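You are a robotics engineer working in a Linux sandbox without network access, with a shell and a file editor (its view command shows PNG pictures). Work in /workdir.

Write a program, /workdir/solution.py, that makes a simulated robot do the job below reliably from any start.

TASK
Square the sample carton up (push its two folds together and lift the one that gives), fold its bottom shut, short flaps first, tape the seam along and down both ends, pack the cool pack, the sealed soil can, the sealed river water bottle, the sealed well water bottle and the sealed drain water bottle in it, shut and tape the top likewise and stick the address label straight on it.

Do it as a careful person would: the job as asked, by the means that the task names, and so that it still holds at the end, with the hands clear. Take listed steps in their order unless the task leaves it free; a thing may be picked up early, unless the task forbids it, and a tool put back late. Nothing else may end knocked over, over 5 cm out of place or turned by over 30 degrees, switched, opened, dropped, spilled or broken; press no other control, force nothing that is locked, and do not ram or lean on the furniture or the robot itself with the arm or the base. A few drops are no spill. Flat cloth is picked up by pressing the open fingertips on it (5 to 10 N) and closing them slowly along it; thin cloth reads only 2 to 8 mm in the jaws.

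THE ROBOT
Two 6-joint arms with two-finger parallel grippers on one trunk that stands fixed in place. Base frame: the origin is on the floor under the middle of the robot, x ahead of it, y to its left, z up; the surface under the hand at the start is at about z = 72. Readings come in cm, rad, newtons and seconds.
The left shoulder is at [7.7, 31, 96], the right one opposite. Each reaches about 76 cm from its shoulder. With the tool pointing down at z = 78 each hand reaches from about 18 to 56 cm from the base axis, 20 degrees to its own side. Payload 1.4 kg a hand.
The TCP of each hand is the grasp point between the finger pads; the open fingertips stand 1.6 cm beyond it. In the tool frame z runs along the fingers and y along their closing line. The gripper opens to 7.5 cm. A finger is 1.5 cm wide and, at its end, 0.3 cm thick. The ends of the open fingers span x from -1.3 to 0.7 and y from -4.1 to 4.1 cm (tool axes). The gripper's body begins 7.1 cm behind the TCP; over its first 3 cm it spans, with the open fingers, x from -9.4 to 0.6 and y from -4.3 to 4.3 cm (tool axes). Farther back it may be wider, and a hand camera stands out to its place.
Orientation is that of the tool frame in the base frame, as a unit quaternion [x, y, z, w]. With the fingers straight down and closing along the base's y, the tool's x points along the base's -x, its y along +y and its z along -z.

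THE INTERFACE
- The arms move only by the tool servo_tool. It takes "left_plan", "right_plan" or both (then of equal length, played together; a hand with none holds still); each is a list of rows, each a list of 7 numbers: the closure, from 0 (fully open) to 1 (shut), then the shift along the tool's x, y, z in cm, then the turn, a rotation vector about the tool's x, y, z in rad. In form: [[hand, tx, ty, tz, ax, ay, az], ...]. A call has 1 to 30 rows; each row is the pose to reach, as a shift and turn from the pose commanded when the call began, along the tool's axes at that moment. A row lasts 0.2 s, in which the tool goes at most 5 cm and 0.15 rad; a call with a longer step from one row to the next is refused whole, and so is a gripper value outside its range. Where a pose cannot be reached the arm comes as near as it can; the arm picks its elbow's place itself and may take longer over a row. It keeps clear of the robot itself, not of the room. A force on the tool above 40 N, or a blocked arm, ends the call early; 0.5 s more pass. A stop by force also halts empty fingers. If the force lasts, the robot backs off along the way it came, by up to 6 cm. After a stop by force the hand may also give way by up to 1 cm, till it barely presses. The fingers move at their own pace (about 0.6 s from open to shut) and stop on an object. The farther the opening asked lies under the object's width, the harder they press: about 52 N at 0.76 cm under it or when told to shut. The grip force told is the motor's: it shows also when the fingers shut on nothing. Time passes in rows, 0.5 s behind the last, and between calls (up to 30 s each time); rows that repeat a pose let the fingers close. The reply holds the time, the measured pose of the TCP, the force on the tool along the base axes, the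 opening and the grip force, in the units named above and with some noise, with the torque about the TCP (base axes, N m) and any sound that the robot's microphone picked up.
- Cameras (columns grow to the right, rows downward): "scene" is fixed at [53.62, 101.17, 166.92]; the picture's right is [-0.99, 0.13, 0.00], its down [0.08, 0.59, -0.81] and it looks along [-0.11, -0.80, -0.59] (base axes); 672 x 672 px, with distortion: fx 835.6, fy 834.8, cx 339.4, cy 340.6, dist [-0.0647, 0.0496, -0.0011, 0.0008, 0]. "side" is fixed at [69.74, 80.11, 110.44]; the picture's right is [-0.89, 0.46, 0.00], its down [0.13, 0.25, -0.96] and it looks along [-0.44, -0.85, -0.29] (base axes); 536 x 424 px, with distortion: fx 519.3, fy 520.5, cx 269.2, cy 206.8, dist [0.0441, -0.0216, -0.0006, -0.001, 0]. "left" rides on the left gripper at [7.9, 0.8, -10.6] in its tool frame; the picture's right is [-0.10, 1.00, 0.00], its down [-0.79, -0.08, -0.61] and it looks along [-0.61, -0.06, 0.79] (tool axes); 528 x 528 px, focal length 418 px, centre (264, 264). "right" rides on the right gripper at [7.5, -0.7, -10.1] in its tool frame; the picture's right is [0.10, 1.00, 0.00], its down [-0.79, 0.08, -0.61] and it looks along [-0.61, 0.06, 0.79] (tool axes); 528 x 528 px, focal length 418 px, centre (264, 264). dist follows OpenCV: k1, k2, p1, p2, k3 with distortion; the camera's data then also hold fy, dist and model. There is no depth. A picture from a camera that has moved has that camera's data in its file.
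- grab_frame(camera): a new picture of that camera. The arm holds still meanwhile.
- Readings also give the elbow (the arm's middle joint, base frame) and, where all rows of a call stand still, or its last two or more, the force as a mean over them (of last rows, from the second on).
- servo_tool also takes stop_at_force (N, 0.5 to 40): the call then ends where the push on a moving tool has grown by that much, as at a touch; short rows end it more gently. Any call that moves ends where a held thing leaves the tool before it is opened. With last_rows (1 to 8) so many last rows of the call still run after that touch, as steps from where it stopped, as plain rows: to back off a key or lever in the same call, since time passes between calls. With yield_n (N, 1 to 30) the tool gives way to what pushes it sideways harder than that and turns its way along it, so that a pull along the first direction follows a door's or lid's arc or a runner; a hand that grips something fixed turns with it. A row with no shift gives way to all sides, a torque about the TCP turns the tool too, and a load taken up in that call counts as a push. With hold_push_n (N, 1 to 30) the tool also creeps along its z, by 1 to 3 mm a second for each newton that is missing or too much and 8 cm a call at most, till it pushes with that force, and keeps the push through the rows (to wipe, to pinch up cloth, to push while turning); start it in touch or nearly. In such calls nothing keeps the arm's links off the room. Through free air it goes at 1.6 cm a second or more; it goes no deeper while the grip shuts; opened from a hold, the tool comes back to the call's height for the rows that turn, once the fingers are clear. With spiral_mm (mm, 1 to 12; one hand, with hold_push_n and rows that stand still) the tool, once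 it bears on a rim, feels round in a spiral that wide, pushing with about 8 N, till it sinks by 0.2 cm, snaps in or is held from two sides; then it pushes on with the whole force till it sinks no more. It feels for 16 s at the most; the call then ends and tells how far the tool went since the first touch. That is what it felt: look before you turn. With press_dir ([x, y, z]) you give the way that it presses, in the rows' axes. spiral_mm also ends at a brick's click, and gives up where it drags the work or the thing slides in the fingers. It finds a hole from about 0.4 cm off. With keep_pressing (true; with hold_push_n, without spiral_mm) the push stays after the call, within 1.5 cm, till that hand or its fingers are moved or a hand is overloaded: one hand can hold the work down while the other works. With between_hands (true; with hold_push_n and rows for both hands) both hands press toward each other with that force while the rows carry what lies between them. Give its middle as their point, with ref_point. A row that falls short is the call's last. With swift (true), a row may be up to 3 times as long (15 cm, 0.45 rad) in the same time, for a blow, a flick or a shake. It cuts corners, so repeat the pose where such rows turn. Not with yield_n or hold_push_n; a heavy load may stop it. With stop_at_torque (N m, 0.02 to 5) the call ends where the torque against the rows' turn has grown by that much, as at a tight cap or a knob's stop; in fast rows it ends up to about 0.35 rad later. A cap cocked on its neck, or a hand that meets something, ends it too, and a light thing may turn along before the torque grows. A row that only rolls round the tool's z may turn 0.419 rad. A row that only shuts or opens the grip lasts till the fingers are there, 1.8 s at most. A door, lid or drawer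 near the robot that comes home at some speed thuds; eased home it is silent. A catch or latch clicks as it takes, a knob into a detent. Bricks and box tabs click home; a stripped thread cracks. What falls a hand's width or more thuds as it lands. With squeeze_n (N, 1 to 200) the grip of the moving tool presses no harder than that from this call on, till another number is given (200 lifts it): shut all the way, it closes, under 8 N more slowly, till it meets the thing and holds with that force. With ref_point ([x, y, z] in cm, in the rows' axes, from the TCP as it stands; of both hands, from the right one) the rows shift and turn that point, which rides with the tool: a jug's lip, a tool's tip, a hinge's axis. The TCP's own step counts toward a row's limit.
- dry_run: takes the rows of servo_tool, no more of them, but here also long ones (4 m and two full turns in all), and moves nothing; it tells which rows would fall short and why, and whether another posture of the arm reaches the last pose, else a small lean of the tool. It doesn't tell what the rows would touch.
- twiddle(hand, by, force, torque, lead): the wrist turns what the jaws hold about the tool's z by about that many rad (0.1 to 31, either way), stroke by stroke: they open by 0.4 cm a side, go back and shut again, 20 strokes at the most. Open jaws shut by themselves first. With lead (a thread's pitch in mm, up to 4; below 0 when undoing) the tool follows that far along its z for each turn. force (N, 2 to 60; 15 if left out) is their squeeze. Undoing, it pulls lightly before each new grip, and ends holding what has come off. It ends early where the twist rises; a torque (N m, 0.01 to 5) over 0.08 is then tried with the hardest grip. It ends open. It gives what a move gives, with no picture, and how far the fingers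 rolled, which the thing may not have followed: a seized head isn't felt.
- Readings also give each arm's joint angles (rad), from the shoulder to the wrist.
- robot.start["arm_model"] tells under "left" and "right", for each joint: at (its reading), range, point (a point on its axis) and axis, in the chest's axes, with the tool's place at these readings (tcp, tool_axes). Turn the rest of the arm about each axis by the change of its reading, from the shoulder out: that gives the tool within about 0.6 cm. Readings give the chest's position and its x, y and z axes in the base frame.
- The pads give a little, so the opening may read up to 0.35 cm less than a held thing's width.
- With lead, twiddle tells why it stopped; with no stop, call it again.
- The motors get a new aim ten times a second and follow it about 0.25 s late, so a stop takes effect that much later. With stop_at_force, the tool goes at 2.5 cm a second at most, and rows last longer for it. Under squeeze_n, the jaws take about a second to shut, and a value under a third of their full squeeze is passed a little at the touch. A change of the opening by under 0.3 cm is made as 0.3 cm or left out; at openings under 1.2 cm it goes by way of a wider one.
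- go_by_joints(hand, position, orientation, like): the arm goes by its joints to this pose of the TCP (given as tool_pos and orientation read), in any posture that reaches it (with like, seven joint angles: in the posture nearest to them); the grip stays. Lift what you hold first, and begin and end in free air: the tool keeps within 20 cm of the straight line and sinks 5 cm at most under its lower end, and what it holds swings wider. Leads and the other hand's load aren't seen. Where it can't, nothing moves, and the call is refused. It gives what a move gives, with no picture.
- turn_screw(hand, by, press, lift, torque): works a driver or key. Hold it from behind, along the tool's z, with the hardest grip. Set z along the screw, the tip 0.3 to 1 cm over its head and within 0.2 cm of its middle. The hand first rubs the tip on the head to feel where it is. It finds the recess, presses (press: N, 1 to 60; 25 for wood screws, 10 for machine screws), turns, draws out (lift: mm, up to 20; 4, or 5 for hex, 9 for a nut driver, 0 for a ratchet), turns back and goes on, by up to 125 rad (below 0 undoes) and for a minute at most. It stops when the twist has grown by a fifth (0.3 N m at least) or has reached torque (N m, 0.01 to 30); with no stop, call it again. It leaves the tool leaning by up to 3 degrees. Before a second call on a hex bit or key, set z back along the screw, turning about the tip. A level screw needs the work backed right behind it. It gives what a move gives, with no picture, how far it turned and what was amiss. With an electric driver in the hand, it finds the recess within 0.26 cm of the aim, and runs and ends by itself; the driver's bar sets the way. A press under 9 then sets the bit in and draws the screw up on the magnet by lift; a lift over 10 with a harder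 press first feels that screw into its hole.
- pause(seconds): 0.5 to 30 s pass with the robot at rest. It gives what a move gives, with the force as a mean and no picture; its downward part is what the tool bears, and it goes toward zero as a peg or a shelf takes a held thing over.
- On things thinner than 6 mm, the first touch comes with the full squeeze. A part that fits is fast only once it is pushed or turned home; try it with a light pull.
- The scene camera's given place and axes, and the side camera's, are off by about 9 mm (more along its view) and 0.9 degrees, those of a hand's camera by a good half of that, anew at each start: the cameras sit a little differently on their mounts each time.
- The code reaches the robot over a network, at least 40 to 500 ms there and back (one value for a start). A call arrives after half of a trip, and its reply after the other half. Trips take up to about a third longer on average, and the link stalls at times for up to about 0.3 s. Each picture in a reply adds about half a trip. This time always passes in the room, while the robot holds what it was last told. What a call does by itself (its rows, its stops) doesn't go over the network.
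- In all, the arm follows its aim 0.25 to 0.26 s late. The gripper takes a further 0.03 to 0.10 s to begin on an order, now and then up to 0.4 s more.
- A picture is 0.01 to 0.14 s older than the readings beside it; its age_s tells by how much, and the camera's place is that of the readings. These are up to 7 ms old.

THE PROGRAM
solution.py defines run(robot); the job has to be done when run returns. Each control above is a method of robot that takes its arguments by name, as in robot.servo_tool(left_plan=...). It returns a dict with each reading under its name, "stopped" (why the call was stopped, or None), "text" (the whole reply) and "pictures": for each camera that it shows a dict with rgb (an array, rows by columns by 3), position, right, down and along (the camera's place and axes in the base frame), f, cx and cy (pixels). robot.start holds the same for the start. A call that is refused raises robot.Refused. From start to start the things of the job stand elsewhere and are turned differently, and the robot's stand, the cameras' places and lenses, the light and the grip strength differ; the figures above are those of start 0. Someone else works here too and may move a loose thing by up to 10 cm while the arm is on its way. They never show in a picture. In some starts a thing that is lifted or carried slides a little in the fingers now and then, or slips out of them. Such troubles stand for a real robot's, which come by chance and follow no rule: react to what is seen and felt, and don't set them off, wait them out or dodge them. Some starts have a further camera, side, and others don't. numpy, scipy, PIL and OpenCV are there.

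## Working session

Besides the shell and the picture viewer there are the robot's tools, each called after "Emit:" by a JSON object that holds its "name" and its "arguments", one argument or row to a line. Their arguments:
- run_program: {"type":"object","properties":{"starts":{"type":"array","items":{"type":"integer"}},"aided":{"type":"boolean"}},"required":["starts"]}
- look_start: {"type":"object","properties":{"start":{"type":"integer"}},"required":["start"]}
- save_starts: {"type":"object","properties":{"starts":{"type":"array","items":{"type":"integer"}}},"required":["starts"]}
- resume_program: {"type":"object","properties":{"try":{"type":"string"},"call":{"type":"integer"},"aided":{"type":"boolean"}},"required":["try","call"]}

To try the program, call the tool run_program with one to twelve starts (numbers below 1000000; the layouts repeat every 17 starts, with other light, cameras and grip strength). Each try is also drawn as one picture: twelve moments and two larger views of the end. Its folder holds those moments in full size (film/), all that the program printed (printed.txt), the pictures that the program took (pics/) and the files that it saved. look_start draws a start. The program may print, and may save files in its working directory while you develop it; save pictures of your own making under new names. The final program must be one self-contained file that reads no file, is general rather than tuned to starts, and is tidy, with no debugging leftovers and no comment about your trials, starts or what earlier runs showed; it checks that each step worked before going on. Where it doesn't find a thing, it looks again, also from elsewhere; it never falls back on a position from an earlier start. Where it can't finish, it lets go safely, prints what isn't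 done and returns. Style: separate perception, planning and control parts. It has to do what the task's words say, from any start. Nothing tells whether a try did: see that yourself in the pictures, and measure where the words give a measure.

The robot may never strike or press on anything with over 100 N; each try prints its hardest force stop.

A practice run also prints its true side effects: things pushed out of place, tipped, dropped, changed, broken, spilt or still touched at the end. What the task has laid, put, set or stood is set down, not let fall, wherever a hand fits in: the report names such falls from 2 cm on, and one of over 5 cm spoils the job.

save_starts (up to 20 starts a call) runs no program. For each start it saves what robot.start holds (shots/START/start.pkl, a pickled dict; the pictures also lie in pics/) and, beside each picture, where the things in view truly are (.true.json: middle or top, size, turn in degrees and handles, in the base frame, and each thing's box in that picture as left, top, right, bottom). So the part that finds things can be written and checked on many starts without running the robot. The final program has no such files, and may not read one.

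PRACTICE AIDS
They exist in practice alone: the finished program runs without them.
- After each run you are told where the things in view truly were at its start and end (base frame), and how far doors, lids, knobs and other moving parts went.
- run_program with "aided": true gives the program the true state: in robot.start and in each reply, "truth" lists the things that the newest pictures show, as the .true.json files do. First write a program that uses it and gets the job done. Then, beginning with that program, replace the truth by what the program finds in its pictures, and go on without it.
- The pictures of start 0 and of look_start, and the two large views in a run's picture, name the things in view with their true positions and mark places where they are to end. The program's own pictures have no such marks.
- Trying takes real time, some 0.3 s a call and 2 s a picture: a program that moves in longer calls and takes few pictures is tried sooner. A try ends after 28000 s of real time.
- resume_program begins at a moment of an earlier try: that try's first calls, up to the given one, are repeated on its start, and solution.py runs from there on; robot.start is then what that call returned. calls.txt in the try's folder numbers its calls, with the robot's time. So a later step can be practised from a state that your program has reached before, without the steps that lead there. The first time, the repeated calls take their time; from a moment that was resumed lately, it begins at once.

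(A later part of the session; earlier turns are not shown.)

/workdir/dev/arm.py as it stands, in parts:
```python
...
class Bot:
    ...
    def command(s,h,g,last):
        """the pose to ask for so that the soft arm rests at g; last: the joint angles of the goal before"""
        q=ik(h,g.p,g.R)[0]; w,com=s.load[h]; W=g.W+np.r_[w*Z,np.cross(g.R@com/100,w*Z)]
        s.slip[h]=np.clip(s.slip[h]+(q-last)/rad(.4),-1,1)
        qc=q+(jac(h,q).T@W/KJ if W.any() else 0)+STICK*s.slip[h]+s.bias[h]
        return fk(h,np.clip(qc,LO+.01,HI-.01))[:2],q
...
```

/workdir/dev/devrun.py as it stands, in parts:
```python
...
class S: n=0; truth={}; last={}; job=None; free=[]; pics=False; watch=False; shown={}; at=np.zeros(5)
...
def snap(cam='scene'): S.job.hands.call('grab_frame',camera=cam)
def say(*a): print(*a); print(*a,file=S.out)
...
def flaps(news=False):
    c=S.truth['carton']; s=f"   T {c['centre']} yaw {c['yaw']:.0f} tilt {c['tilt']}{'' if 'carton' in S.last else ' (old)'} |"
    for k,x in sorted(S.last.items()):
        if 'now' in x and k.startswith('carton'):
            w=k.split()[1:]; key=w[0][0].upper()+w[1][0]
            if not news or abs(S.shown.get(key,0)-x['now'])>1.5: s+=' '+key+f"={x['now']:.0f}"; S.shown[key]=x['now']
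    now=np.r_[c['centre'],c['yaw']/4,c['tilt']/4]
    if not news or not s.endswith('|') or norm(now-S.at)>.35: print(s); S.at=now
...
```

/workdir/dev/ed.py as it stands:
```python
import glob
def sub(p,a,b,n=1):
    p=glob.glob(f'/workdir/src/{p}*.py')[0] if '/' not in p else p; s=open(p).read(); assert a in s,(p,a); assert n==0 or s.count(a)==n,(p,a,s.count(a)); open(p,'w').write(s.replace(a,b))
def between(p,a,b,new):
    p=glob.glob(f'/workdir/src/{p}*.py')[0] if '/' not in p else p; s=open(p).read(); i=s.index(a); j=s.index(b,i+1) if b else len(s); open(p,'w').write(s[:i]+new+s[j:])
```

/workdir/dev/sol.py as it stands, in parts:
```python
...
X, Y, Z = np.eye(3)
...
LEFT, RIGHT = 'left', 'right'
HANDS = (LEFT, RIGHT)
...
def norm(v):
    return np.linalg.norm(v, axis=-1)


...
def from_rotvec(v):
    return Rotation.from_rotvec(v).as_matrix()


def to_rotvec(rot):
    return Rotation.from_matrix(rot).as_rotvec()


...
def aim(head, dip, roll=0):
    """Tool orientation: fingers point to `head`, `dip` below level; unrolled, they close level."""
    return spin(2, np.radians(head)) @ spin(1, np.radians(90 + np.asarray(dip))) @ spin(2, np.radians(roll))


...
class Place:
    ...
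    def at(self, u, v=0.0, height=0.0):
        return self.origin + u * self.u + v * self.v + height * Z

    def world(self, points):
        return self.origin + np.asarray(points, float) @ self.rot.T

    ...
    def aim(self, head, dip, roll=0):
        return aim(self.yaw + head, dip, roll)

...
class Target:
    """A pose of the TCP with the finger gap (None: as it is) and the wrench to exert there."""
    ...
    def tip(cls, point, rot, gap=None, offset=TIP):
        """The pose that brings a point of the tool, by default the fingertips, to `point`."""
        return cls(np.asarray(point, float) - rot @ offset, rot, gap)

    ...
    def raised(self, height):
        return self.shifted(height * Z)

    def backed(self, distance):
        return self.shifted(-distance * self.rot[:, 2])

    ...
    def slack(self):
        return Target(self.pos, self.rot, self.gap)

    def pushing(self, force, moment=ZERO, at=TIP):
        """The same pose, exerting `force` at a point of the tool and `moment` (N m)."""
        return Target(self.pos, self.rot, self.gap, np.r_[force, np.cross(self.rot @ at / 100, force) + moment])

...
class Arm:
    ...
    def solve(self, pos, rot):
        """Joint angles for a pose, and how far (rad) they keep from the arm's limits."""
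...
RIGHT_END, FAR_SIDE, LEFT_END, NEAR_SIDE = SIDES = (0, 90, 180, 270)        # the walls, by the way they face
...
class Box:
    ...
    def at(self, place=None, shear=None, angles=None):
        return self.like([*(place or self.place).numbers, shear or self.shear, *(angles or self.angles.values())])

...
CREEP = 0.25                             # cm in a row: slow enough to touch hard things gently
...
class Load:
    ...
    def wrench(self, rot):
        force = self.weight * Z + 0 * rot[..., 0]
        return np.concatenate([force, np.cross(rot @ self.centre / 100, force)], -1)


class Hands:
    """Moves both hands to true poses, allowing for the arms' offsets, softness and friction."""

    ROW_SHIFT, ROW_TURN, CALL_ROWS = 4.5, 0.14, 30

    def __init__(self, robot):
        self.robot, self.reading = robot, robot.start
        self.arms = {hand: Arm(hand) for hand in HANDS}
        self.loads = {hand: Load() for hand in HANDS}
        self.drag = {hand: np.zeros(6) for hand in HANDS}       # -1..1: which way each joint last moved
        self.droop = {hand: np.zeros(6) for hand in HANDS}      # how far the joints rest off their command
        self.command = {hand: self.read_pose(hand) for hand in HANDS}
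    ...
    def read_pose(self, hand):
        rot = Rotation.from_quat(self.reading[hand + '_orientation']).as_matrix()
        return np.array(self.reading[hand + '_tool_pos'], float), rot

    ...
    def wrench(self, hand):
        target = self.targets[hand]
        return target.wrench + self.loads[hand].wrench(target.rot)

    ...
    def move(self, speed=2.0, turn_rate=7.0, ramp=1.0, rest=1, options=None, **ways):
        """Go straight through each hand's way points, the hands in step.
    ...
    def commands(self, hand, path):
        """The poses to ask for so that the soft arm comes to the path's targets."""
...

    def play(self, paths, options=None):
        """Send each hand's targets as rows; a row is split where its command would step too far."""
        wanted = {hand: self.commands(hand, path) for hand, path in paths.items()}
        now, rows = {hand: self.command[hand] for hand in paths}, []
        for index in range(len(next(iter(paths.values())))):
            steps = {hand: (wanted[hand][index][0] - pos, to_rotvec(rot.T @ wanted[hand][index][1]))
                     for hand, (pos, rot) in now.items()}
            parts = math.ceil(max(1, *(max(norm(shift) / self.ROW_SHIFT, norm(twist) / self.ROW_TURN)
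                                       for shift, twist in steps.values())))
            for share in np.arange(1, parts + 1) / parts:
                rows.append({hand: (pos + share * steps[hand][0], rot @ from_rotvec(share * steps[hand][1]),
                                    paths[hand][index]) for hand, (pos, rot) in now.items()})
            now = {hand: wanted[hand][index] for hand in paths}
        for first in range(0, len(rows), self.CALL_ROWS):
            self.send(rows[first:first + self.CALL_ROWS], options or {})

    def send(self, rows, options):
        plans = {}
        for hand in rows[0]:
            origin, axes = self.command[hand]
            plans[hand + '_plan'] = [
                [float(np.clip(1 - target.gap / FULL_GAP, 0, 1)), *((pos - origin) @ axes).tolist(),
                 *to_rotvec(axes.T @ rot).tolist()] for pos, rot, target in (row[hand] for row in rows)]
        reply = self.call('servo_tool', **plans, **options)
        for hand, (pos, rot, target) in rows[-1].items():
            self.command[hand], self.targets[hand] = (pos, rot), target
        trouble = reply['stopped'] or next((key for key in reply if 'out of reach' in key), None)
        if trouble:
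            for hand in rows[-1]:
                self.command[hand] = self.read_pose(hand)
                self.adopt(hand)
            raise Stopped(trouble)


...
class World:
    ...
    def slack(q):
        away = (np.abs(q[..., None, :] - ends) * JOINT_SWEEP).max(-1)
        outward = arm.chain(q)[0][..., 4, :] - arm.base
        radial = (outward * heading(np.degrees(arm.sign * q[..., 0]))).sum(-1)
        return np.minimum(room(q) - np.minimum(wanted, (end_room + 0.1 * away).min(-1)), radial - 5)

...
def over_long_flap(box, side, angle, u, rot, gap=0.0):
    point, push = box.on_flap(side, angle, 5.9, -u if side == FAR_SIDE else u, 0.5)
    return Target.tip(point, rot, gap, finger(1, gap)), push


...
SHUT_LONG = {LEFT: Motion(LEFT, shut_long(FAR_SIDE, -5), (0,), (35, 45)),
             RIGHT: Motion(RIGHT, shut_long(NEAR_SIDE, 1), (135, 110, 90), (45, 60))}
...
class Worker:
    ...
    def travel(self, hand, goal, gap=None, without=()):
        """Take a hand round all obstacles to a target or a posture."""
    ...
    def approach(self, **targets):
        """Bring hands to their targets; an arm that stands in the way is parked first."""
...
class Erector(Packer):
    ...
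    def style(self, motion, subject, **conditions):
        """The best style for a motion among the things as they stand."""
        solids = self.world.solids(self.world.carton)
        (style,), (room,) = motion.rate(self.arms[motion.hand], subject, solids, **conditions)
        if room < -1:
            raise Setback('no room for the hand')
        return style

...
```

```bash
cd /workdir/dev; python3 - <<'EOF'
from ed import *
between('c_','    def play(self','    def send(self','''    def play(self, paths, options=None):
        """Send each hand's targets as rows; a row is split where its command would step too far.

        The robot takes a command that runs far ahead within one call for a jam, so pushes grow over several calls.
        """
        wanted = {hand: self.commands(hand, path) for hand, path in paths.items()}
        now, rows = {hand: self.command[hand] for hand in paths}, []
        lead = {hand: now[hand][0] - self.targets[hand].pos for hand in paths}
        for index in range(len(next(iter(paths.values())))):
            steps = {hand: (wanted[hand][index][0] - pos, to_rotvec(rot.T @ wanted[hand][index][1]))
                     for hand, (pos, rot) in now.items()}
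            parts = math.ceil(max(1, *(max(norm(shift) / self.ROW_SHIFT, norm(twist) / self.ROW_TURN)
                                       for shift, twist in steps.values())))
            ahead = {hand: wanted[hand][index][0] - paths[hand][index].pos for hand in paths}
            if rows and (len(rows) + parts > self.CALL_ROWS
                         or max(norm(ahead[hand] - lead[hand]) for hand in paths) > self.CALL_LEAD):
                self.send(rows, options or {})
                rows, lead = [], {hand: now[hand][0] - self.targets[hand].pos for hand in paths}
            for share in np.arange(1, parts + 1) / parts:
                rows.append({hand: (pos + share * steps[hand][0], rot @ from_rotvec(share * steps[hand][1]),
                                    paths[hand][index]) for hand, (pos, rot) in now.items()})
            now = {hand: wanted[hand][index] for hand in paths}
        self.send(rows, options or {})

''')
sub('c_',"ROW_SHIFT, ROW_TURN, CALL_ROWS = 4.5, 0.14, 30","ROW_SHIFT, ROW_TURN, CALL_ROWS, CALL_LEAD = 4.5, 0.14, 30, 2.6")
EOF
./build
```

```text
(no output)
```

Emit:
{"name": "resume_program", "arguments": {
  "try": "079_start0",
  "call": 226,
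  "aided": true
}}

```text
start 0: the program ran to its end; ended at 583 s after 11 calls; force stops 0; side effects: pk carton back bottom is still touched; pk carton front bottom is still touched; picture: runs/080_start0/film.png
truly, at the start (base frame, cm): sample carton middle [33.1, -17.5, 72.2], turned -135.0 degrees; cool pack middle [42.3, 8.6, 73.2], turned 6.0 degrees; sample carton inside top [29.9, -14.4, 80.3], turned -135.0 degrees; sealed soil can middle [56.1, 17.0, 73.6], turned 168.0 degrees; sealed river water bottle middle [47.8, 19.6, 75.8], turned -160.0 degrees; sealed well water bottle middle [51.8, 4.6, 75.8], turned -162.0 degrees; sealed drain water bottle middle [63.6, 8.0, 75.8], turned 31.0 degrees; address label middle [61.7, -6.6, 79.5], turned -135.0 degrees; sample carton left top flap middle [41.8, -21.2, 72.8], turned to 0.0 degrees (shut 90.0, open 0.0); sample carton front top flap middle [39.5, -24.0, 72.2], turned to 0.0 degrees (shut 90.0, open 0.0); sample carton left wall middle [35.6, -15.1, 72.8], turned to 2.0 degrees (shut 90.0, open 0.0); sample carton back top flap middle [28.2, -35.3, 73.1], turned to 0.0 degrees (shut 90.0, open 0.0); sample carton left bottom flap middle [29.4, -8.9, 72.8], turned to 0.0 degrees (shut 90.0, open 0.0); sample carton back wall middle [21.8, -28.8, 73.1], turned to 178.0 degrees (shut 90.0, open 0.0); sample carton front bottom flap middle [26.6, -11.1, 72.2], turned to 0.0 degrees (shut 90.0, open 0.0); sample carton back bottom flap middle [15.3, -22.4, 73.1], turned to 0.0 degrees (shut 90.0, open 0.0)
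truly, at the end (base frame, cm): sample carton middle [35.3, -16.2, 85.1], turned -59.0 degrees; cool pack middle [64.6, -33.7, 73.2], turned 41.0 degrees; sample carton inside top [42.2, -11.9, 89.6], turned -59.0 degrees; sealed soil can middle [56.1, 17.0, 73.6], turned 168.0 degrees; sealed river water bottle middle [47.8, 19.6, 75.8], turned -160.0 degrees; sealed well water bottle middle [48.0, 13.6, 75.8], turned -166.0 degrees; sealed drain water bottle middle [63.6, 8.0, 75.8], turned 31.0 degrees; address label middle [61.7, -6.6, 79.5], turned -135.0 degrees; sample carton front bottom flap middle [38.7, -14.1, 90.4], turned to 87.2 degrees (shut 90.0, open 0.0); sample carton left bottom flap middle [38.3, -5.6, 89.8], turned to 89.6 degrees (shut 90.0, open 0.0); sample carton back bottom flap middle [45.9, -10.0, 90.6], turned to 84.3 degrees (shut 90.0, open 0.0); sample carton right bottom flap middle [46.4, -18.5, 89.9], turned to 89.5 degrees (shut 90.0, open 0.0); sample carton left wall middle [36.2, -2.1, 85.1], turned to 88.9 degrees (shut 90.0, open 0.0); sample carton back wall middle [49.4, -7.9, 85.1], turned to 91.1 degrees (shut 90.0, open 0.0); sample carton front top flap middle [35.2, -16.2, 76.0], turned to -0.6 degrees (shut 90.0, open 0.0); sample carton left top flap middle [36.2, -2.0, 76.4], turned to -1.2 degrees (shut 90.0, open 0.0)
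truly, parts that move: sample carton left top flap turns from 90 (shut) to 0 (open) degrees: 0 at the start, -1.3 to 0 on the way, -1.2 at the end; sample carton front top flap turns from 90 (shut) to 0 (open) degrees: 0 at the start, -0.7 to 2.5 on the way, -0.6 at the end; sample carton left wall turns from 90 (shut) to 0 (open) degrees: 2 at the start, 2 to 92.8 on the way, 88.9 at the end; sample carton back top flap turns from 90 (shut) to 0 (open) degrees: 0 at the start, -1.1 to 2.3 on the way, 2.3 at the end; sample carton left bottom flap turns from 90 (shut) to 0 (open) degrees: 0 at the start, 0 to 124.9 on the way, 89.6 at the end; sample carton back wall turns from 90 (shut) to 0 (open) degrees: 178 at the start, 87.2 to 178 on the way, 91.1 at the end; sample carton front bottom flap turns from 90 (shut) to 0 (open) degrees: 0 at the start, -2.4 to 90.3 on the way, 87.2 at the end; sample carton back bottom flap turns from 90 (shut) to 0 (open) degrees: 0 at the start, -1.5 to 90.3 on the way, 84.3 at the end
ABORT   File "/workdir/dev/devrun.py", line 21, in send
    try: _send(s,rows,opt)
         ~~~~~^^^^^^^^^^^^
  File "/workdir/dev/sol.py", line 797, in send
    raise Stopped(trouble)
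sol.Stopped: stopped in row 2 (left hand): the arm was blocked (hand on something outside); the commanded pose is now the measured one
```

```bash
cd /workdir; cut -c1-250 runs/080_start0/log.txt | head -24; grep -h -B3 "was blocked" runs/026_start7/log.txt runs/032_start7/log.txt | cut -c1-250 | head -12
```

```text
resume (np.float64(0.05316954015223974), '/workdir/runs/079_start0/state/226.pkl', 226)
#227 approach:2121 L 46,-5,101 e-0.2,-0.2,-1.6 a2 g0.0 
   T [35.4, -15.6, 85.1] yaw -61 tilt 90 | Bb=33 Bw=91 Fb=38 Lb=87 Lw=89 Rb=86 Rw=89
#228 approach:2121 L 46,-5,101 e-0.1,-0.1,-1.1 a2 g0.0 
#229 approach:2121 R 37,-16,101 e0.3,0.1,0.0 a1 g0.0 
#230 shut_longs:2583 L 46,-5,96 e-0.3,0.0,-0.3 a1 g0.0 | R 37,-16,96 e0.0,0.1,0.1 a1 g0.0 
#231 shut_longs:2584 L 43,-6,94 e0.1,0.1,-0.3 a1 g0.0 F-2,-1,-2 | R 39,-15,94 e-0.2,0.1,-0.1 a1 g0.0 F2,1,-2 
   T [34.9, -16.5, 85.1] yaw -59 tilt 90 | Bb=54 Fb=56 Rb=88
#232 shut_longs:2584 L 42,-6,93 e0.3,0.2,0.1 a1 g0.0 F-2,-1,-5 | R 40,-14,93 e-0.3,0.2,-0.2 a1 g0.0 F2,1,-5 
   T [34.9, -16.5, 85.1] yaw -59 tilt 90 | Bb=68 Fb=72 Lb=89
#233 shut_longs:2584 L 42,-7,92 e0.4,0.2,-0.2 a1 g0.0 F-1,-0,-6 | R 40,-14,92 e-0.3,0.2,-0.4 a1 g0.0 F1,0,-6 
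   T [34.9, -16.5, 85.1] yaw -59 tilt 90 | Bb=84 Fb=85 Rb=89
#234 shut_longs:2584 L 42,-7,91 e0.1,-0.2,0.3 a0 g0.0 F-0,-0,-8 | R 41,-14,91 e-0.2,0.3,0.0 a1 g0.0 F0,0,-8 
   T [35.1, -16.4, 85.1] yaw -59 tilt 90 | Bb=90 Fb=90
#235 shut_longs:2586 L 40,-8,91 e1.1,0.5,0.4 a2 g4.2 F-0,-0,-11 
#236 shut_longs:2586 L 40,-8,91 e2.1,-0.0,1.3 a5 g4.2 F-0,-0,-13 STOP stopped in row 2 (left hand): the arm was blocked (hand on something outside); the command
   T [35.3, -16.2, 85.1] yaw -59 tilt 90 | Bb=83 Fb=87
ABORT   File "/workdir/dev/devrun.py", line 21, in send
    try: _send(s,rows,opt)
         ~~~~~^^^^^^^^^^^^
  File "/workdir/dev/sol.py", line 797, in send
    raise Stopped(trouble)
sol.Stopped: stopped in row 2 (left hand): the arm was blocked (hand on something outside); the commanded pose is now the measured one

#67  L p37.7,12.3,96.4 d-0.8,1.8,0.5 a3 F-1,5,3 g0.3 | R p41.6,-9.9,96.2 d1.1,-1.6,0.4 a4 F-1,-4,-1 g0.3 
   T [32.6, -0.7, 85.2] yaw -70.0 tilt 90 | Bb=-2 Bw=94 Fb=-1 Lb=5 Lt=-1 Lw=86 Rb=5 Rt=-0 Rw=86
     r5.1 a0 v-0.9 | r5.0 a2 v-1.6 |
#68  L p37.7,12.2,96.1 d-1.1,3.4,0.4 a4 F2,-1,1 g1.2 | R p41.4,-10.0,96.1 d1.6,-3.2,0.2 a5 F2,1,1 g1.2 stopped in row 3 (left hand): the arm was blocked (hand on something outside); the commanded pose is now the measured one
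--
#102  L p52.2,3.2,97.9 d10.0,4.5,4.6 a24 F13,9,6 g0.0 | R p35.5,-4.4,89.6 d-4.1,-0.6,-0.9 a9 F-14,-8,5 g0.0 
   T [37.1, -2.6, 85.1] yaw -72.0 tilt 90 | Bb=4 Bw=90 Fb=5 Ft=2 Lb=63 Lw=90 Rb=58 Rt=0 Rw=90
     l r6.8 a-10 s0.4
#103  L p53.7,3.0,98.5 d12.2,4.3,7.0 a30 F-1,1,-0 g0.0 | R p35.1,-4.5,89.3 d-4.6,-0.7,-1.2 a10 F-1,0,-0 g0.0 stopped in row 5 (left hand): the arm was blocked (hand on something outside); the commanded pose is now the measured one
```

```bash
cd /workdir/dev; cat > todo.py <<'EOF'
from devrun import *
def main(j):
    h=j.hands; box=j.world.carton; S.watch=False
    def lag():
        p,R=h.read_pose(LEFT); c,C=h.command[LEFT]; return f'lag {norm(p-c):.1f} {np.degrees(norm(to_rotvec(R.T@C))):.0f} F {h.reading["left_force"]}'
    h.CALL_LEAD=99
    for dip in (35,60):
        pin=Target.tip(box.place.at(-19,0,0.0),box.place.aim(0,dip+20),0) if 0 else Target.tip(box.place.at(-17,2,0.0),box.place.aim(0,dip+10),0)
        j.travel(LEFT,pin.raised(5))
        def trial(name,fn):
            h.move(CREEP,left=[pin.raised(1),pin,pin.pushing(-3*Z)])
            try: fn(); say(dip,name,'ok',lag())
            except Stopped as e: say(dip,name,'STOP',str(e)[:40])
            h.move(1.0,left=pin.raised(1))
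        def steps():
            for F in range(6,25,2):
                h.move(left=pin.pushing(-F*Z)); say('  ',F,lag())
        trial('steps',steps)
        def fast(F,rest): h.move(ramp=4,rest=rest,left=pin.pushing(-F*Z))
        trial('fast rest0',lambda:fast(20,0))
        def moving(): h.move(1.0,left=pin.raised(3)); h.move(CREEP,ramp=3,rest=0,left=[pin,pin.pushing(-20*Z)])
        trial('moving',moving)
        def opt(**o): h.move(ramp=2,left=pin.pushing(-20*Z),options=o); say('  ',lag()); h.move(left=pin.pushing(-20*Z),options=o)
        trial('yield',lambda:opt(yield_n=30))
        trial('stopforce',lambda:opt(stop_at_force=40))
        h.move(left=pin.raised(5))
EOF
```

```text
(no output)
```

Emit:
{"name": "resume_program", "arguments": {
  "try": "079_start0",
  "call": 226,
  "aided": true
}}

```text
start 0: the program ran to its end; ended at 719 s after 60 calls; force stops 0; side effects: none; picture: runs/081_start0/film.png
truly, at the start (base frame, cm): sample carton middle [33.1, -17.5, 72.2], turned -135.0 degrees; cool pack middle [42.3, 8.6, 73.2], turned 6.0 degrees; sample carton inside top [29.9, -14.4, 80.3], turned -135.0 degrees; sealed soil can middle [56.1, 17.0, 73.6], turned 168.0 degrees; sealed river water bottle middle [47.8, 19.6, 75.8], turned -160.0 degrees; sealed well water bottle middle [51.8, 4.6, 75.8], turned -162.0 degrees; sealed drain water bottle middle [63.6, 8.0, 75.8], turned 31.0 degrees; address label middle [61.7, -6.6, 79.5], turned -135.0 degrees; sample carton left top flap middle [41.8, -21.2, 72.8], turned to 0.0 degrees (shut 90.0, open 0.0); sample carton front top flap middle [39.5, -24.0, 72.2], turned to 0.0 degrees (shut 90.0, open 0.0); sample carton left wall middle [35.6, -15.1, 72.8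], turned to 2.0 degrees (shut 90.0, open 0.0); sample carton back top flap middle [28.2, -35.3, 73.1], turned to 0.0 degrees (shut 90.0, open 0.0); sample carton left bottom flap middle [29.4, -8.9, 72.8], turned to 0.0 degrees (shut 90.0, open 0.0); sample carton back wall middle [21.8, -28.8, 73.1], turned to 178.0 degrees (shut 90.0, open 0.0); sample carton front bottom flap middle [26.6, -11.1, 72.2], turned to 0.0 degrees (shut 90.0, open 0.0); sample carton back bottom flap middle [15.3, -22.4, 73.1], turned to 0.0 degrees (shut 90.0, open 0.0)
truly, at the end (base frame, cm): sample carton middle [35.9, -16.6, 85.1], turned -62.0 degrees; cool pack middle [64.6, -33.7, 73.2], turned 41.0 degrees; sealed soil can middle [56.1, 17.0, 73.6], turned 168.0 degrees; sealed river water bottle middle [47.8, 19.6, 75.8], turned -160.0 degrees; sealed well water bottle middle [48.0, 13.6, 75.8], turned -166.0 degrees; sealed drain water bottle middle [63.6, 8.0, 75.8], turned 31.0 degrees; address label middle [61.7, -6.6, 79.5], turned -135.0 degrees; sample carton left top flap middle [37.6, -2.4, 76.4], turned to -1.2 degrees (shut 90.0, open 0.0); sample carton left wall middle [37.7, -2.4, 85.1], turned to 89.5 degrees (shut 90.0, open 0.0); sample carton left bottom flap middle [39.6, -6.0, 90.1], turned to 86.5 degrees (shut 90.0, open 0.0); sample carton back top flap middle [50.4, -9.0, 76.0], turned to 1.2 degrees (shut 90.0, open 0.0); sample carton back wall middle [50.4, -9.0, 85.1], turned to 90.5 degrees (shut 90.0, open 0.0); red tape gun middle [1.8, -52.9, 74.9], turned -14.0 degrees; sample carton back bottom flap middle [48.5, -10.0, 93.6], turned to 33.2 degrees (shut 90.0, open 0.0); sample carton front bottom flap middle [38.1, -15.4, 93.4], turned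 to 38.0 degrees (shut 90.0, open 0.0); carton leaflet middle [31.6, -64.1, 85.3], turned -135.0 degrees
truly, parts that move: sample carton left top flap turns from 90 (shut) to 0 (open) degrees: 0 at the start, -1.2 to 0 on the way, -1.2 at the end; sample carton front top flap turns from 90 (shut) to 0 (open) degrees: 0 at the start, 0 to 0 on the way, 0 at the end; sample carton left wall turns from 90 (shut) to 0 (open) degrees: 2 at the start, 2 to 89.5 on the way, 89.5 at the end; sample carton back top flap turns from 90 (shut) to 0 (open) degrees: 0 at the start, 0 to 1.2 on the way, 1.2 at the end; sample carton left bottom flap turns from 90 (shut) to 0 (open) degrees: 0 at the start, 0 to 86.6 on the way, 86.5 at the end; sample carton back wall turns from 90 (shut) to 0 (open) degrees: 178 at the start, 90.5 to 178 on the way, 90.5 at the end; sample carton front bottom flap turns from 90 (shut) to 0 (open) degrees: 0 at the start, 0 to 38.2 on the way, 38 at the end; sample carton back bottom flap turns from 90 (shut) to 0 (open) degrees: 0 at the start, 0 to 33.2 on the way, 33.2 at the end
   6 lag 3.2 6 F [-5.0, 5.8, 18.2]
   8 lag 4.5 9 F [-3.8, 5.3, 18.8]
   10 lag 5.8 11 F [-5.6, 4.3, 22.9]
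   12 lag 7.2 14 F [-5.4, 4.2, 24.7]
   14 lag 8.3 17 F [-5.1, 5.2, 26.7]
   16 lag 9.3 19 F [-4.5, 3.9, 27.2]
   18 lag 10.7 21 F [-6.2, 6.6, 30.3]
   20 lag 12.0 24 F [-6.4, 6.2, 34.1]
   22 lag 12.9 26 F [-6.8, 5.5, 33.7]
   24 lag 14.2 28 F [-5.7, 6.4, 37.8]
35 steps ok lag 14.2 28 F [-5.7, 6.4, 37.8]
35 fast rest0 ok lag 11.9 23 F [-2.6, 6.0, 30.7]
35 moving ok lag 11.8 22 F [-7.1, 6.4, 34.9]
   lag 11.7 23 F [-5.2, 6.0, 32.4]
35 yield ok lag 11.7 23 F [-4.8, 4.1, 30.9]
   lag 11.8 23 F [-3.7, 6.2, 30.7]
35 stopforce ok lag 11.8 23 F [-4.5, 5.9, 29.9]
   6 lag 2.3 3 F [-1.4, 1.8, 13.9]
   8 lag 3.1 4 F [-0.5, 1.1, 15.4]
   10 lag 3.9 6 F [-0.9, 1.9, 17.2]
   12 lag 4.7 7 F [-1.8, 1.2, 20.6]
   14 lag 5.5 9 F [-0.2, 0.6, 21.7]
   16 lag 6.4 10 F [-0.6, 1.6, 24.6]
   18 lag 7.2 11 F [-1.9, 1.4, 26.4]
   20 lag 7.7 12 F [-0.9, 1.2, 27.5]
   22 lag 8.4 13 F [-1.6, 2.0, 29.6]
   24 lag 9.2 15 F [0.2, -0.1, 32.1]
60 steps ok lag 9.2 15 F [0.2, -0.1, 32.1]
60 fast rest0 ok lag 7.7 12 F [-1.7, 1.5, 27.8]
60 moving ok lag 7.9 13 F [-0.4, 0.0, 27.1]
   lag 7.8 13 F [-0.5, 0.3, 27.8]
60 yield ok lag 7.7 12 F [-1.3, 0.5, 28.5]
   lag 7.8 13 F [0.6, -0.4, 28.5]
60 stopforce ok lag 7.8 13 F [-0.2, 0.3, 29.4]
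```

```bash
cd /workdir/dev; cat > todo.py <<'EOF'
from devrun import *
def main(j):
    hands=h=j.hands; box=j.world.carton; S.watch=False
    def lag():
        p,R=h.read_pose(LEFT); c,C=h.command[LEFT]; return f'lag {norm(p-c):.1f} {np.degrees(norm(to_rotvec(R.T@C))):.0f} F {h.reading["left_force"]} q {np.degrees(j.arms[LEFT].solve(c,C)[0])}'
    h.CALL_LEAD=99
    sides, spots = {LEFT: FAR_SIDE, RIGHT: NEAR_SIDE}, {LEFT: -5, RIGHT: 1}
    rots = {hand: box.place.aim(*j.style(SHUT_LONG[hand], box)) for hand in HANDS}
    def on(hand, angle, force=0.0, gap=0.0):
        target, push = over_long_flap(box, sides[hand], angle, spots[hand], rots[hand], gap)
        return target.pushing(force * push)
    j.approach(**{hand: on(hand, 18).raised(5) for hand in HANDS})
    for gap,away in ((0,False),(4.2,True),(4.2,False)):
        hands.move(**{hand: on(hand, 18) for hand in HANDS})
        hands.move(0.7, **{hand: [on(hand, *stop) for stop in ((40, 1), (55, 3), (70, 5), (90, 8))] for hand in HANDS})
        try:
            hands.move(0.4, left=on(LEFT, 90, 8, gap))
            if away: hands.move(1.2, right=[on(RIGHT, 90), on(RIGHT, 90).backed(8)])
            for F in range(10,21,2): hands.move(left=on(LEFT,90,F,gap)); say(gap,away,F,lag())
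        except Stopped: say(S.reply['text'][:900]); snap()
        hands.move(1.2,**{hand:hands.targets[hand].slack().raised(8) for hand in HANDS})
EOF
```

```text
(no output)
```

Emit:
{"name": "resume_program", "arguments": {
  "try": "079_start0",
  "call": 226,
  "aided": true
}}

```text
start 0: the program ran to its end; ended at 623 s after 28 calls; force stops 0; side effects: none; picture: runs/082_start0/film.png
truly, at the start (base frame, cm): sample carton middle [33.1, -17.5, 72.2], turned -135.0 degrees; cool pack middle [42.3, 8.6, 73.2], turned 6.0 degrees; sample carton inside top [29.9, -14.4, 80.3], turned -135.0 degrees; sealed soil can middle [56.1, 17.0, 73.6], turned 168.0 degrees; sealed river water bottle middle [47.8, 19.6, 75.8], turned -160.0 degrees; sealed well water bottle middle [51.8, 4.6, 75.8], turned -162.0 degrees; sealed drain water bottle middle [63.6, 8.0, 75.8], turned 31.0 degrees; address label middle [61.7, -6.6, 79.5], turned -135.0 degrees; sample carton left top flap middle [41.8, -21.2, 72.8], turned to 0.0 degrees (shut 90.0, open 0.0); sample carton front top flap middle [39.5, -24.0, 72.2], turned to 0.0 degrees (shut 90.0, open 0.0); sample carton left wall middle [35.6, -15.1, 72.8], turned to 2.0 degrees (shut 90.0, open 0.0); sample carton back top flap middle [28.2, -35.3, 73.1], turned to 0.0 degrees (shut 90.0, open 0.0); sample carton left bottom flap middle [29.4, -8.9, 72.8], turned to 0.0 degrees (shut 90.0, open 0.0); sample carton back wall middle [21.8, -28.8, 73.1], turned to 178.0 degrees (shut 90.0, open 0.0); sample carton front bottom flap middle [26.6, -11.1, 72.2], turned to 0.0 degrees (shut 90.0, open 0.0); sample carton back bottom flap middle [15.3, -22.4, 73.1], turned to 0.0 degrees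 (shut 90.0, open 0.0)
truly, at the end (base frame, cm): sample carton middle [28.8, -24.2, 85.1], turned -44.0 degrees; cool pack middle [64.6, -33.7, 73.2], turned 41.0 degrees; sample carton inside top [34.4, -18.3, 89.6], turned -44.0 degrees; sealed soil can middle [56.1, 17.0, 73.6], turned 168.0 degrees; sealed river water bottle middle [47.8, 19.6, 75.8], turned -160.0 degrees; sealed well water bottle middle [48.0, 13.6, 75.8], turned -166.0 degrees; sealed drain water bottle middle [63.6, 8.0, 75.8], turned 31.0 degrees; address label middle [61.7, -6.6, 79.5], turned -135.0 degrees; sample carton back bottom flap middle [38.0, -14.7, 92.8], turned to 50.4 degrees (shut 90.0, open 0.0); sample carton left bottom flap middle [29.0, -13.0, 90.0], turned to 87.3 degrees (shut 90.0, open 0.0); sample carton back wall middle [40.1, -12.4, 85.1], turned to 90.3 degrees (shut 90.0, open 0.0); sample carton front bottom flap middle [30.9, -21.9, 92.8], turned to 50.2 degrees (shut 90.0, open 0.0); sample carton left wall middle [26.0, -10.2, 85.1], turned to 89.7 degrees (shut 90.0, open 0.0); sample carton back top flap middle [40.2, -12.4, 76.0], turned to -1.4 degrees (shut 90.0, open 0.0); sample carton left top flap middle [26.0, -10.2, 76.4], turned to -1.1 degrees (shut 90.0, open 0.0); label feeder middle [63.6, -8.4, 75.7], turned -135.0 degrees
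truly, parts that move: sample carton left top flap turns from 90 (shut) to 0 (open) degrees: 0 at the start, -1.2 to 0 on the way, -1.1 at the end; sample carton front top flap turns from 90 (shut) to 0 (open) degrees: 0 at the start, 0 to 0 on the way, 0 at the end; sample carton left wall turns from 90 (shut) to 0 (open) degrees: 2 at the start, 2 to 89.9 on the way, 89.7 at the end; sample carton back top flap turns from 90 (shut) to 0 (open) degrees: 0 at the start, -8.6 to 3.4 on the way, -1.4 at the end; sample carton left bottom flap turns from 90 (shut) to 0 (open) degrees: 0 at the start, 0 to 90 on the way, 87.3 at the end; sample carton back wall turns from 90 (shut) to 0 (open) degrees: 178 at the start, 90.1 to 178 on the way, 90.3 at the end; sample carton front bottom flap turns from 90 (shut) to 0 (open) degrees: 0 at the start, 0 to 90.3 on the way, 50.2 at the end; sample carton back bottom flap turns from 90 (shut) to 0 (open) degrees: 0 at the start, 0 to 90.3 on the way, 50.4 at the end
0 False 10 lag 9.1 17 F [-1.3, 1.0, 11.4] q [ 40.8  24.6 112.2   7.5  75.8 -14.4]
t: 580.6
left_tool_pos: [42.81, -6.62, 92.87]
left_orientation: [0.46, 0.739, -0.232, 0.434]
left_force: [-0.3, 2.0, 0.4]
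left_moment: [-0.09, -0.04, -0.01]
left_finger_gap: 0.0
left_grasp_force: 40.1
left_joint angles: [0.712, 0.374, 0.0, 1.906, -0.141, 1.285, -0.244]
left_elbow: [14.79, 22.4, 120.6]
right_tool_pos: [40.63, -14.41, 92.09]
right_orientation: [-0.567, 0.728, 0.218, 0.316]
right_force: [-0.8, -0.6, 2.6]
right_moment: [0.02, -0.01, 0.0]
right_finger_gap: 0.0
right_grasp_force: 34.2
right_joint angles: [0.227, 0.134, 0.0, 2.026, 0.508, 0.913, -0.932]
right_elbow: [11.38, -28.68, 122.18]
left joints allow a turn about the tool's z of: [1.745, -2.269]
chest position: [-0.0, 0.01, 96.0]
chest axes: [[1.0, 0.0, 0.0001], [0.0, 1.0, 0.0], [-0.0001, 0.0, 1.0]]
stops so far: 1
stopped in row 3 (left hand): the arm was blocked (hand on something outside); the commanded pose is now th
4.2 True 10 lag 7.7 13 F [2.2, 1.9, 12.1] q [ 43.6  22.  114.5   6.4  77.8 -12.6]
t: 598.9
left_tool_pos: [41.1, -4.66, 92.08]
left_orientation: [0.442, 0.777, -0.191, 0.405]
left_force: [0.0, 0.5, -0.6]
left_moment: [-0.02, -0.07, 0.0]
left_finger_gap: 4.17
left_grasp_force: 0.1
left_joint angles: [0.738, 0.316, 0.0, 1.946, -0.038, 1.396, -0.209]
left_elbow: [13.49, 23.09, 121.11]
right_tool_pos: [40.6, -19.36, 100.55]
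right_orientation: [-0.572, 0.694, 0.217, 0.378]
right_force: [0.6, -0.1, -0.4]
right_moment: [0.01, 0.01, 0.02]
right_finger_gap: 0.0
right_grasp_force: 34.7
right_joint angles: [0.04, -0.007, 0.0, 1.878, 0.812, 0.763, -1.14]
right_elbow: [7.78, -29.91, 122.4]
left joints allow a turn about the tool's z of: [1.745, -2.269]
chest position: [0.01, 0.01, 96.0]
chest axes: [[1.0, 0.0, 0.0], [0.0, 1.0, 0.0], [0.0, 0.0, 1.0]]
stops so far: 2
stopped in row 3 (left hand): the arm was blocked (hand on something outside); the commanded pose is now the measured
4.2 False 10 lag 0.5 1 F [0.4, -0.5, 0.8] q [ 43.6  22.  114.5   6.4  77.8 -12.6]
4.2 False 12 lag 0.6 1 F [1.2, -0.5, 1.1] q [ 43.6  22.8 115.1   8.5  78.2 -12.6]
4.2 False 14 lag 0.7 1 F [-0.6, 0.8, 0.6] q [ 43.6  23.5 116.   10.6  78.4 -12.6]
4.2 False 16 lag 0.7 1 F [-0.2, 0.6, 2.3] q [ 43.6  24.6 116.6  12.7  78.7 -12.6]
4.2 False 18 lag 1.6 3 F [0.6, 0.9, 4.5] q [ 43.6  25.3 117.2  14.7  79.  -12.6]
4.2 False 20 lag 2.2 4 F [0.2, 1.2, 5.6] q [ 43.6  26.1 117.9  16.8  79.3 -12.6]
```

```bash
cd /workdir/dev; cat > todo.py <<'EOF'
from devrun import *
def main(j):
    hands=h=j.hands; box=j.world.carton; S.watch=False
    def lag():
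        p,R=h.read_pose(LEFT); c,C=h.command[LEFT]; return f'{norm(p-c):.1f}/{np.degrees(norm(to_rotvec(R.T@C))):.0f}/{norm(np.array(h.reading["left_force"])):.0f}'
    h.CALL_LEAD=99
    def series(name,fn,fs=range(8,25,2),**k):
        out=[]
        try:
            for F in fs: hands.move(left=fn(F),**k); out.append(f'{F}:{lag()}')
        except Stopped as e: out.append(f'{F}:STOP '+str(e)[11:60])
        say(name,*out)
    for dip in (32,):
        pin=Target.tip(box.place.at(-19,8,0.0),box.place.aim(0,dip),0)
        j.travel(LEFT,pin.raised(5)); h.move(CREEP,left=[pin.raised(1),pin,pin.pushing(-3*Z)])
        series('table',lambda F:pin.pushing(-F*Z)); h.move(1.2,left=hands.targets[LEFT].slack().raised(6))
    sides, spots = {LEFT: FAR_SIDE, RIGHT: NEAR_SIDE}, {LEFT: -5, RIGHT: 1}
    rots = {hand: box.place.aim(*j.style(SHUT_LONG[hand], box)) for hand in HANDS}
    def on(hand, angle, force=0.0, gap=0.0):
        target, push = over_long_flap(box, sides[hand], angle, spots[hand], rots[hand], gap)
        return target.pushing(force * push)
    for dip in (62,50,42):
        rots[LEFT]=box.place.aim(0,dip)
        if dip==62: j.approach(**{hand: on(hand, 18).raised(5) for hand in HANDS})
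        else: hands.move(**{hand: on(hand, 18).raised(5) for hand in HANDS})
        hands.move(**{hand: on(hand, 18) for hand in HANDS})
        hands.move(0.7, **{hand: [on(hand, *stop) for stop in ((40, 1), (55, 3), (70, 5), (90, 8))] for hand in HANDS})
        series(dip,lambda F:on(LEFT,90,F))
        if hands.targets[LEFT].wrench.any(): hands.move(left=on(LEFT,90,8))
        hands.move(1.0, **{hand: [on(hand, *stop) for stop in ((70, 3), (40, 0), (18, 0))] for hand in HANDS})
EOF
```

```text
(no output)
```

Emit:
{"name": "resume_program", "arguments": {
  "try": "079_start0",
  "call": 226,
  "aided": true
}}

```text
start 0: the program ran to its end; ended at 589 s after 14 calls; force stops 0; side effects: none; picture: runs/083_start0/film.png
truly, at the start (base frame, cm): sample carton middle [33.1, -17.5, 72.2], turned -135.0 degrees; cool pack middle [42.3, 8.6, 73.2], turned 6.0 degrees; sample carton inside top [29.9, -14.4, 80.3], turned -135.0 degrees; sealed soil can middle [56.1, 17.0, 73.6], turned 168.0 degrees; sealed river water bottle middle [47.8, 19.6, 75.8], turned -160.0 degrees; sealed well water bottle middle [51.8, 4.6, 75.8], turned -162.0 degrees; sealed drain water bottle middle [63.6, 8.0, 75.8], turned 31.0 degrees; address label middle [61.7, -6.6, 79.5], turned -135.0 degrees; sample carton left top flap middle [41.8, -21.2, 72.8], turned to 0.0 degrees (shut 90.0, open 0.0); sample carton front top flap middle [39.5, -24.0, 72.2], turned to 0.0 degrees (shut 90.0, open 0.0); sample carton left wall middle [35.6, -15.1, 72.8], turned to 2.0 degrees (shut 90.0, open 0.0); sample carton back top flap middle [28.2, -35.3, 73.1], turned to 0.0 degrees (shut 90.0, open 0.0); sample carton left bottom flap middle [29.4, -8.9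, 72.8], turned to 0.0 degrees (shut 90.0, open 0.0); sample carton back wall middle [21.8, -28.8, 73.1], turned to 178.0 degrees (shut 90.0, open 0.0); sample carton front bottom flap middle [26.6, -11.1, 72.2], turned to 0.0 degrees (shut 90.0, open 0.0); sample carton back bottom flap middle [15.3, -22.4, 73.1], turned to 0.0 degrees (shut 90.0, open 0.0)
truly, at the end (base frame, cm): sample carton middle [35.4, -15.6, 85.1], turned -61.0 degrees; cool pack middle [64.6, -33.7, 73.2], turned 41.0 degrees; sealed soil can middle [56.1, 17.0, 73.6], turned 168.0 degrees; sealed river water bottle middle [47.8, 19.6, 75.8], turned -160.0 degrees; sealed well water bottle middle [48.0, 13.6, 75.8], turned -166.0 degrees; sealed drain water bottle middle [63.6, 8.0, 75.8], turned 31.0 degrees; address label middle [61.7, -6.6, 79.5], turned -135.0 degrees; sample carton left top flap middle [36.8, -1.4, 76.4], turned to -1.2 degrees (shut 90.0, open 0.0); sample carton left wall middle [36.9, -1.5, 85.1], turned to 89.4 degrees (shut 90.0, open 0.0); sample carton left bottom flap middle [38.8, -5.1, 90.1], turned to 86.6 degrees (shut 90.0, open 0.0); sample carton back top flap middle [49.7, -7.8, 76.0], turned to 1.2 degrees (shut 90.0, open 0.0); sample carton back wall middle [49.8, -7.7, 85.1], turned to 90.6 degrees (shut 90.0, open 0.0); red tape gun middle [1.8, -52.9, 74.9], turned -14.0 degrees; carton leaflet middle [31.6, -64.1, 85.3], turned -135.0 degrees; sample carton back bottom flap middle [47.8, -8.8, 93.6], turned to 33.2 degrees (shut 90.0, open 0.0); sample carton front bottom flap middle [37.6, -14.4, 93.4], turned to 38.2 degrees (shut 90.0, open 0.0)
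truly, parts that move: sample carton left top flap turns from 90 (shut) to 0 (open) degrees: 0 at the start, -1.2 to 0 on the way, -1.2 at the end; sample carton front top flap turns from 90 (shut) to 0 (open) degrees: 0 at the start, 0 to 0 on the way, 0 at the end; sample carton left wall turns from 90 (shut) to 0 (open) degrees: 2 at the start, 2 to 89.4 on the way, 89.4 at the end; sample carton back top flap turns from 90 (shut) to 0 (open) degrees: 0 at the start, 0 to 1.2 on the way, 1.2 at the end; sample carton left bottom flap turns from 90 (shut) to 0 (open) degrees: 0 at the start, 0 to 86.6 on the way, 86.6 at the end; sample carton back wall turns from 90 (shut) to 0 (open) degrees: 178 at the start, 90.6 to 178 on the way, 90.6 at the end; sample carton front bottom flap turns from 90 (shut) to 0 (open) degrees: 0 at the start, 0 to 38.2 on the way, 38.2 at the end; sample carton back bottom flap turns from 90 (shut) to 0 (open) degrees: 0 at the start, 0 to 33.2 on the way, 33.2 at the end
table 8:4.5/10/19 10:6.0/13/18 12:7.2/16/19 14:8.5/19/23 16:9.8/21/25 18:10.9/24/26 20:12.2/26/28 22:13.2/29/30 24:14.5/31/30
ABORT   File "/workdir/dev/sol.py", line 2121, in approach
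    self.travel(hand, target)
    ~~~~~~~~~~~^^^^^^^^^^^^^^
  File "/workdir/dev/sol.py", line 2099, in travel
    raise Setback('a pose is out of reach')
sol.Setback: a pose is out of reach
```

```bash
cd /workdir/dev; cat > todo.py <<'EOF'
from devrun import *
def main(j):
    hands=h=j.hands; box=j.world.carton; S.watch=False
    def lag():
        p,R=h.read_pose(LEFT); c,C=h.command[LEFT]; return f'{norm(p-c):.1f}/{np.degrees(norm(to_rotvec(R.T@C))):.0f}/{norm(np.array(h.reading["left_force"])):.0f} e{h.lag(LEFT)}'
    h.CALL_LEAD=99
    def extra(): return [l[:200] for l in S.reply['text'].split('\n') if not l.startswith(('t:','left_','right_','chest','left joints allow','right joints allow'))]
    sides, spots = {LEFT: FAR_SIDE, RIGHT: NEAR_SIDE}, {LEFT: -5, RIGHT: 1}
    rots = {hand: box.place.aim(*j.style(SHUT_LONG[hand], box)) for hand in HANDS}
    def on(hand, angle, force=0.0, gap=0.0):
        target, push = over_long_flap(box, sides[hand], angle, spots[hand], rots[hand], gap)
        return target.pushing(force * push)
    j.approach(**{hand: on(hand, 18).raised(5) for hand in HANDS})
    hands.move(**{hand: on(hand, 18) for hand in HANDS})
    hands.move(0.7, **{hand: [on(hand, *stop) for stop in ((40, 1), (55, 3), (70, 5), (90, 8))] for hand in HANDS})
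    hands.move(0.4, left=on(LEFT, 90, 8, 4.2)); say('straddle',lag())
    hands.move(1.2, right=[on(RIGHT, 90), on(RIGHT, 90).backed(8)]); say('alone',lag()); snap(); flaps()
    def opt(F): return dict(hold_push_n=F,press_dir=(-Z@h.command[LEFT][1]).tolist(),keep_pressing=True)
    for F in (12,16,20):
        hands.move(ramp=1,rest=2,left=on(LEFT,90,F,4.2),options=opt(F)); say(F,lag(),extra())
    hands.move(right=hands.targets[RIGHT].raised(3)); say('after R',lag(),extra()); snap(); flaps()
    hands.move(ramp=2,left=[on(LEFT,90,0,4.2),on(LEFT,90,0,4.2).raised(8)]); say('free',lag(),extra())
EOF
```

```text
(no output)
```

Emit:
{"name": "resume_program", "arguments": {
  "try": "079_start0",
  "call": 226,
  "aided": true
}}

```text
start 0: the program ran to its end; ended at 586 s after 10 calls; force stops 0; side effects: pk carton back bottom is still touched; pk carton front bottom is still touched; picture: runs/084_start0/film.png
truly, at the start (base frame, cm): sample carton middle [33.1, -17.5, 72.2], turned -135.0 degrees; cool pack middle [42.3, 8.6, 73.2], turned 6.0 degrees; sample carton inside top [29.9, -14.4, 80.3], turned -135.0 degrees; sealed soil can middle [56.1, 17.0, 73.6], turned 168.0 degrees; sealed river water bottle middle [47.8, 19.6, 75.8], turned -160.0 degrees; sealed well water bottle middle [51.8, 4.6, 75.8], turned -162.0 degrees; sealed drain water bottle middle [63.6, 8.0, 75.8], turned 31.0 degrees; address label middle [61.7, -6.6, 79.5], turned -135.0 degrees; sample carton left top flap middle [41.8, -21.2, 72.8], turned to 0.0 degrees (shut 90.0, open 0.0); sample carton front top flap middle [39.5, -24.0, 72.2], turned to 0.0 degrees (shut 90.0, open 0.0); sample carton left wall middle [35.6, -15.1, 72.8], turned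 to 2.0 degrees (shut 90.0, open 0.0); sample carton back top flap middle [28.2, -35.3, 73.1], turned to 0.0 degrees (shut 90.0, open 0.0); sample carton left bottom flap middle [29.4, -8.9, 72.8], turned to 0.0 degrees (shut 90.0, open 0.0); sample carton back wall middle [21.8, -28.8, 73.1], turned to 178.0 degrees (shut 90.0, open 0.0); sample carton front bottom flap middle [26.6, -11.1, 72.2], turned to 0.0 degrees (shut 90.0, open 0.0); sample carton back bottom flap middle [15.3, -22.4, 73.1], turned to 0.0 degrees (shut 90.0, open 0.0)
truly, at the end (base frame, cm): sample carton middle [34.7, -16.8, 85.1], turned -59.0 degrees; cool pack middle [64.6, -33.7, 73.2], turned 41.0 degrees; sealed soil can middle [56.1, 17.0, 73.6], turned 168.0 degrees; sealed river water bottle middle [47.8, 19.6, 75.8], turned -160.0 degrees; sealed well water bottle middle [48.0, 13.6, 75.8], turned -166.0 degrees; sealed drain water bottle middle [63.6, 8.0, 75.8], turned 31.0 degrees; address label middle [61.7, -6.6, 79.5], turned -135.0 degrees; sample carton left bottom flap middle [37.8, -6.0, 89.9], turned to 89.1 degrees (shut 90.0, open 0.0); sample carton back bottom flap middle [45.3, -10.4, 90.9], turned to 80.6 degrees (shut 90.0, open 0.0); sample carton front bottom flap middle [37.5, -15.1, 92.6], turned to 54.2 degrees (shut 90.0, open 0.0); sample carton right bottom flap middle [45.6, -19.1, 89.9], turned to 89.1 degrees (shut 90.0, open 0.0); sample carton left wall middle [35.7, -2.5, 85.1], turned to 89.9 degrees (shut 90.0, open 0.0); sample carton back wall middle [48.7, -8.3, 85.1], turned to 90.1 degrees (shut 90.0, open 0.0); sample carton right wall middle [47.7, -22.5, 85.1], turned to 89.9 degrees (shut 90.0, open 0.0); sample carton left top flap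 middle [35.6, -2.5, 76.4], turned to -1.2 degrees (shut 90.0, open 0.0); sample carton back top flap middle [48.8, -8.3, 76.0], turned to -1.3 degrees (shut 90.0, open 0.0)
truly, parts that move: sample carton left top flap turns from 90 (shut) to 0 (open) degrees: 0 at the start, -1.2 to 0 on the way, -1.2 at the end; sample carton front top flap turns from 90 (shut) to 0 (open) degrees: 0 at the start, 0 to 0 on the way, 0 at the end; sample carton left wall turns from 90 (shut) to 0 (open) degrees: 2 at the start, 2 to 89.9 on the way, 89.9 at the end; sample carton back top flap turns from 90 (shut) to 0 (open) degrees: 0 at the start, -1.3 to 2.1 on the way, -1.3 at the end; sample carton left bottom flap turns from 90 (shut) to 0 (open) degrees: 0 at the start, 0 to 90 on the way, 89.1 at the end; sample carton back wall turns from 90 (shut) to 0 (open) degrees: 178 at the start, 90.1 to 178 on the way, 90.1 at the end; sample carton front bottom flap turns from 90 (shut) to 0 (open) degrees: 0 at the start, 0 to 90.3 on the way, 54.2 at the end; sample carton back bottom flap turns from 90 (shut) to 0 (open) degrees: 0 at the start, 0 to 90.3 on the way, 80.6 at the end
straddle 6.9/13/9 e[1.2 0.4 0.4]
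alone 6.8/13/9 e[1.1 0.4 0.4]
ABORT   File "/workdir/dev/devrun.py", line 21, in send
    try: _send(s,rows,opt)
         ~~~~~^^^^^^^^^^^^
  File "/workdir/dev/sol.py", line 797, in send
    raise Stopped(trouble)
sol.Stopped: stopped in row 6 (left hand): the arm was blocked (hand on something outside); the commanded pose is now the measured one
```

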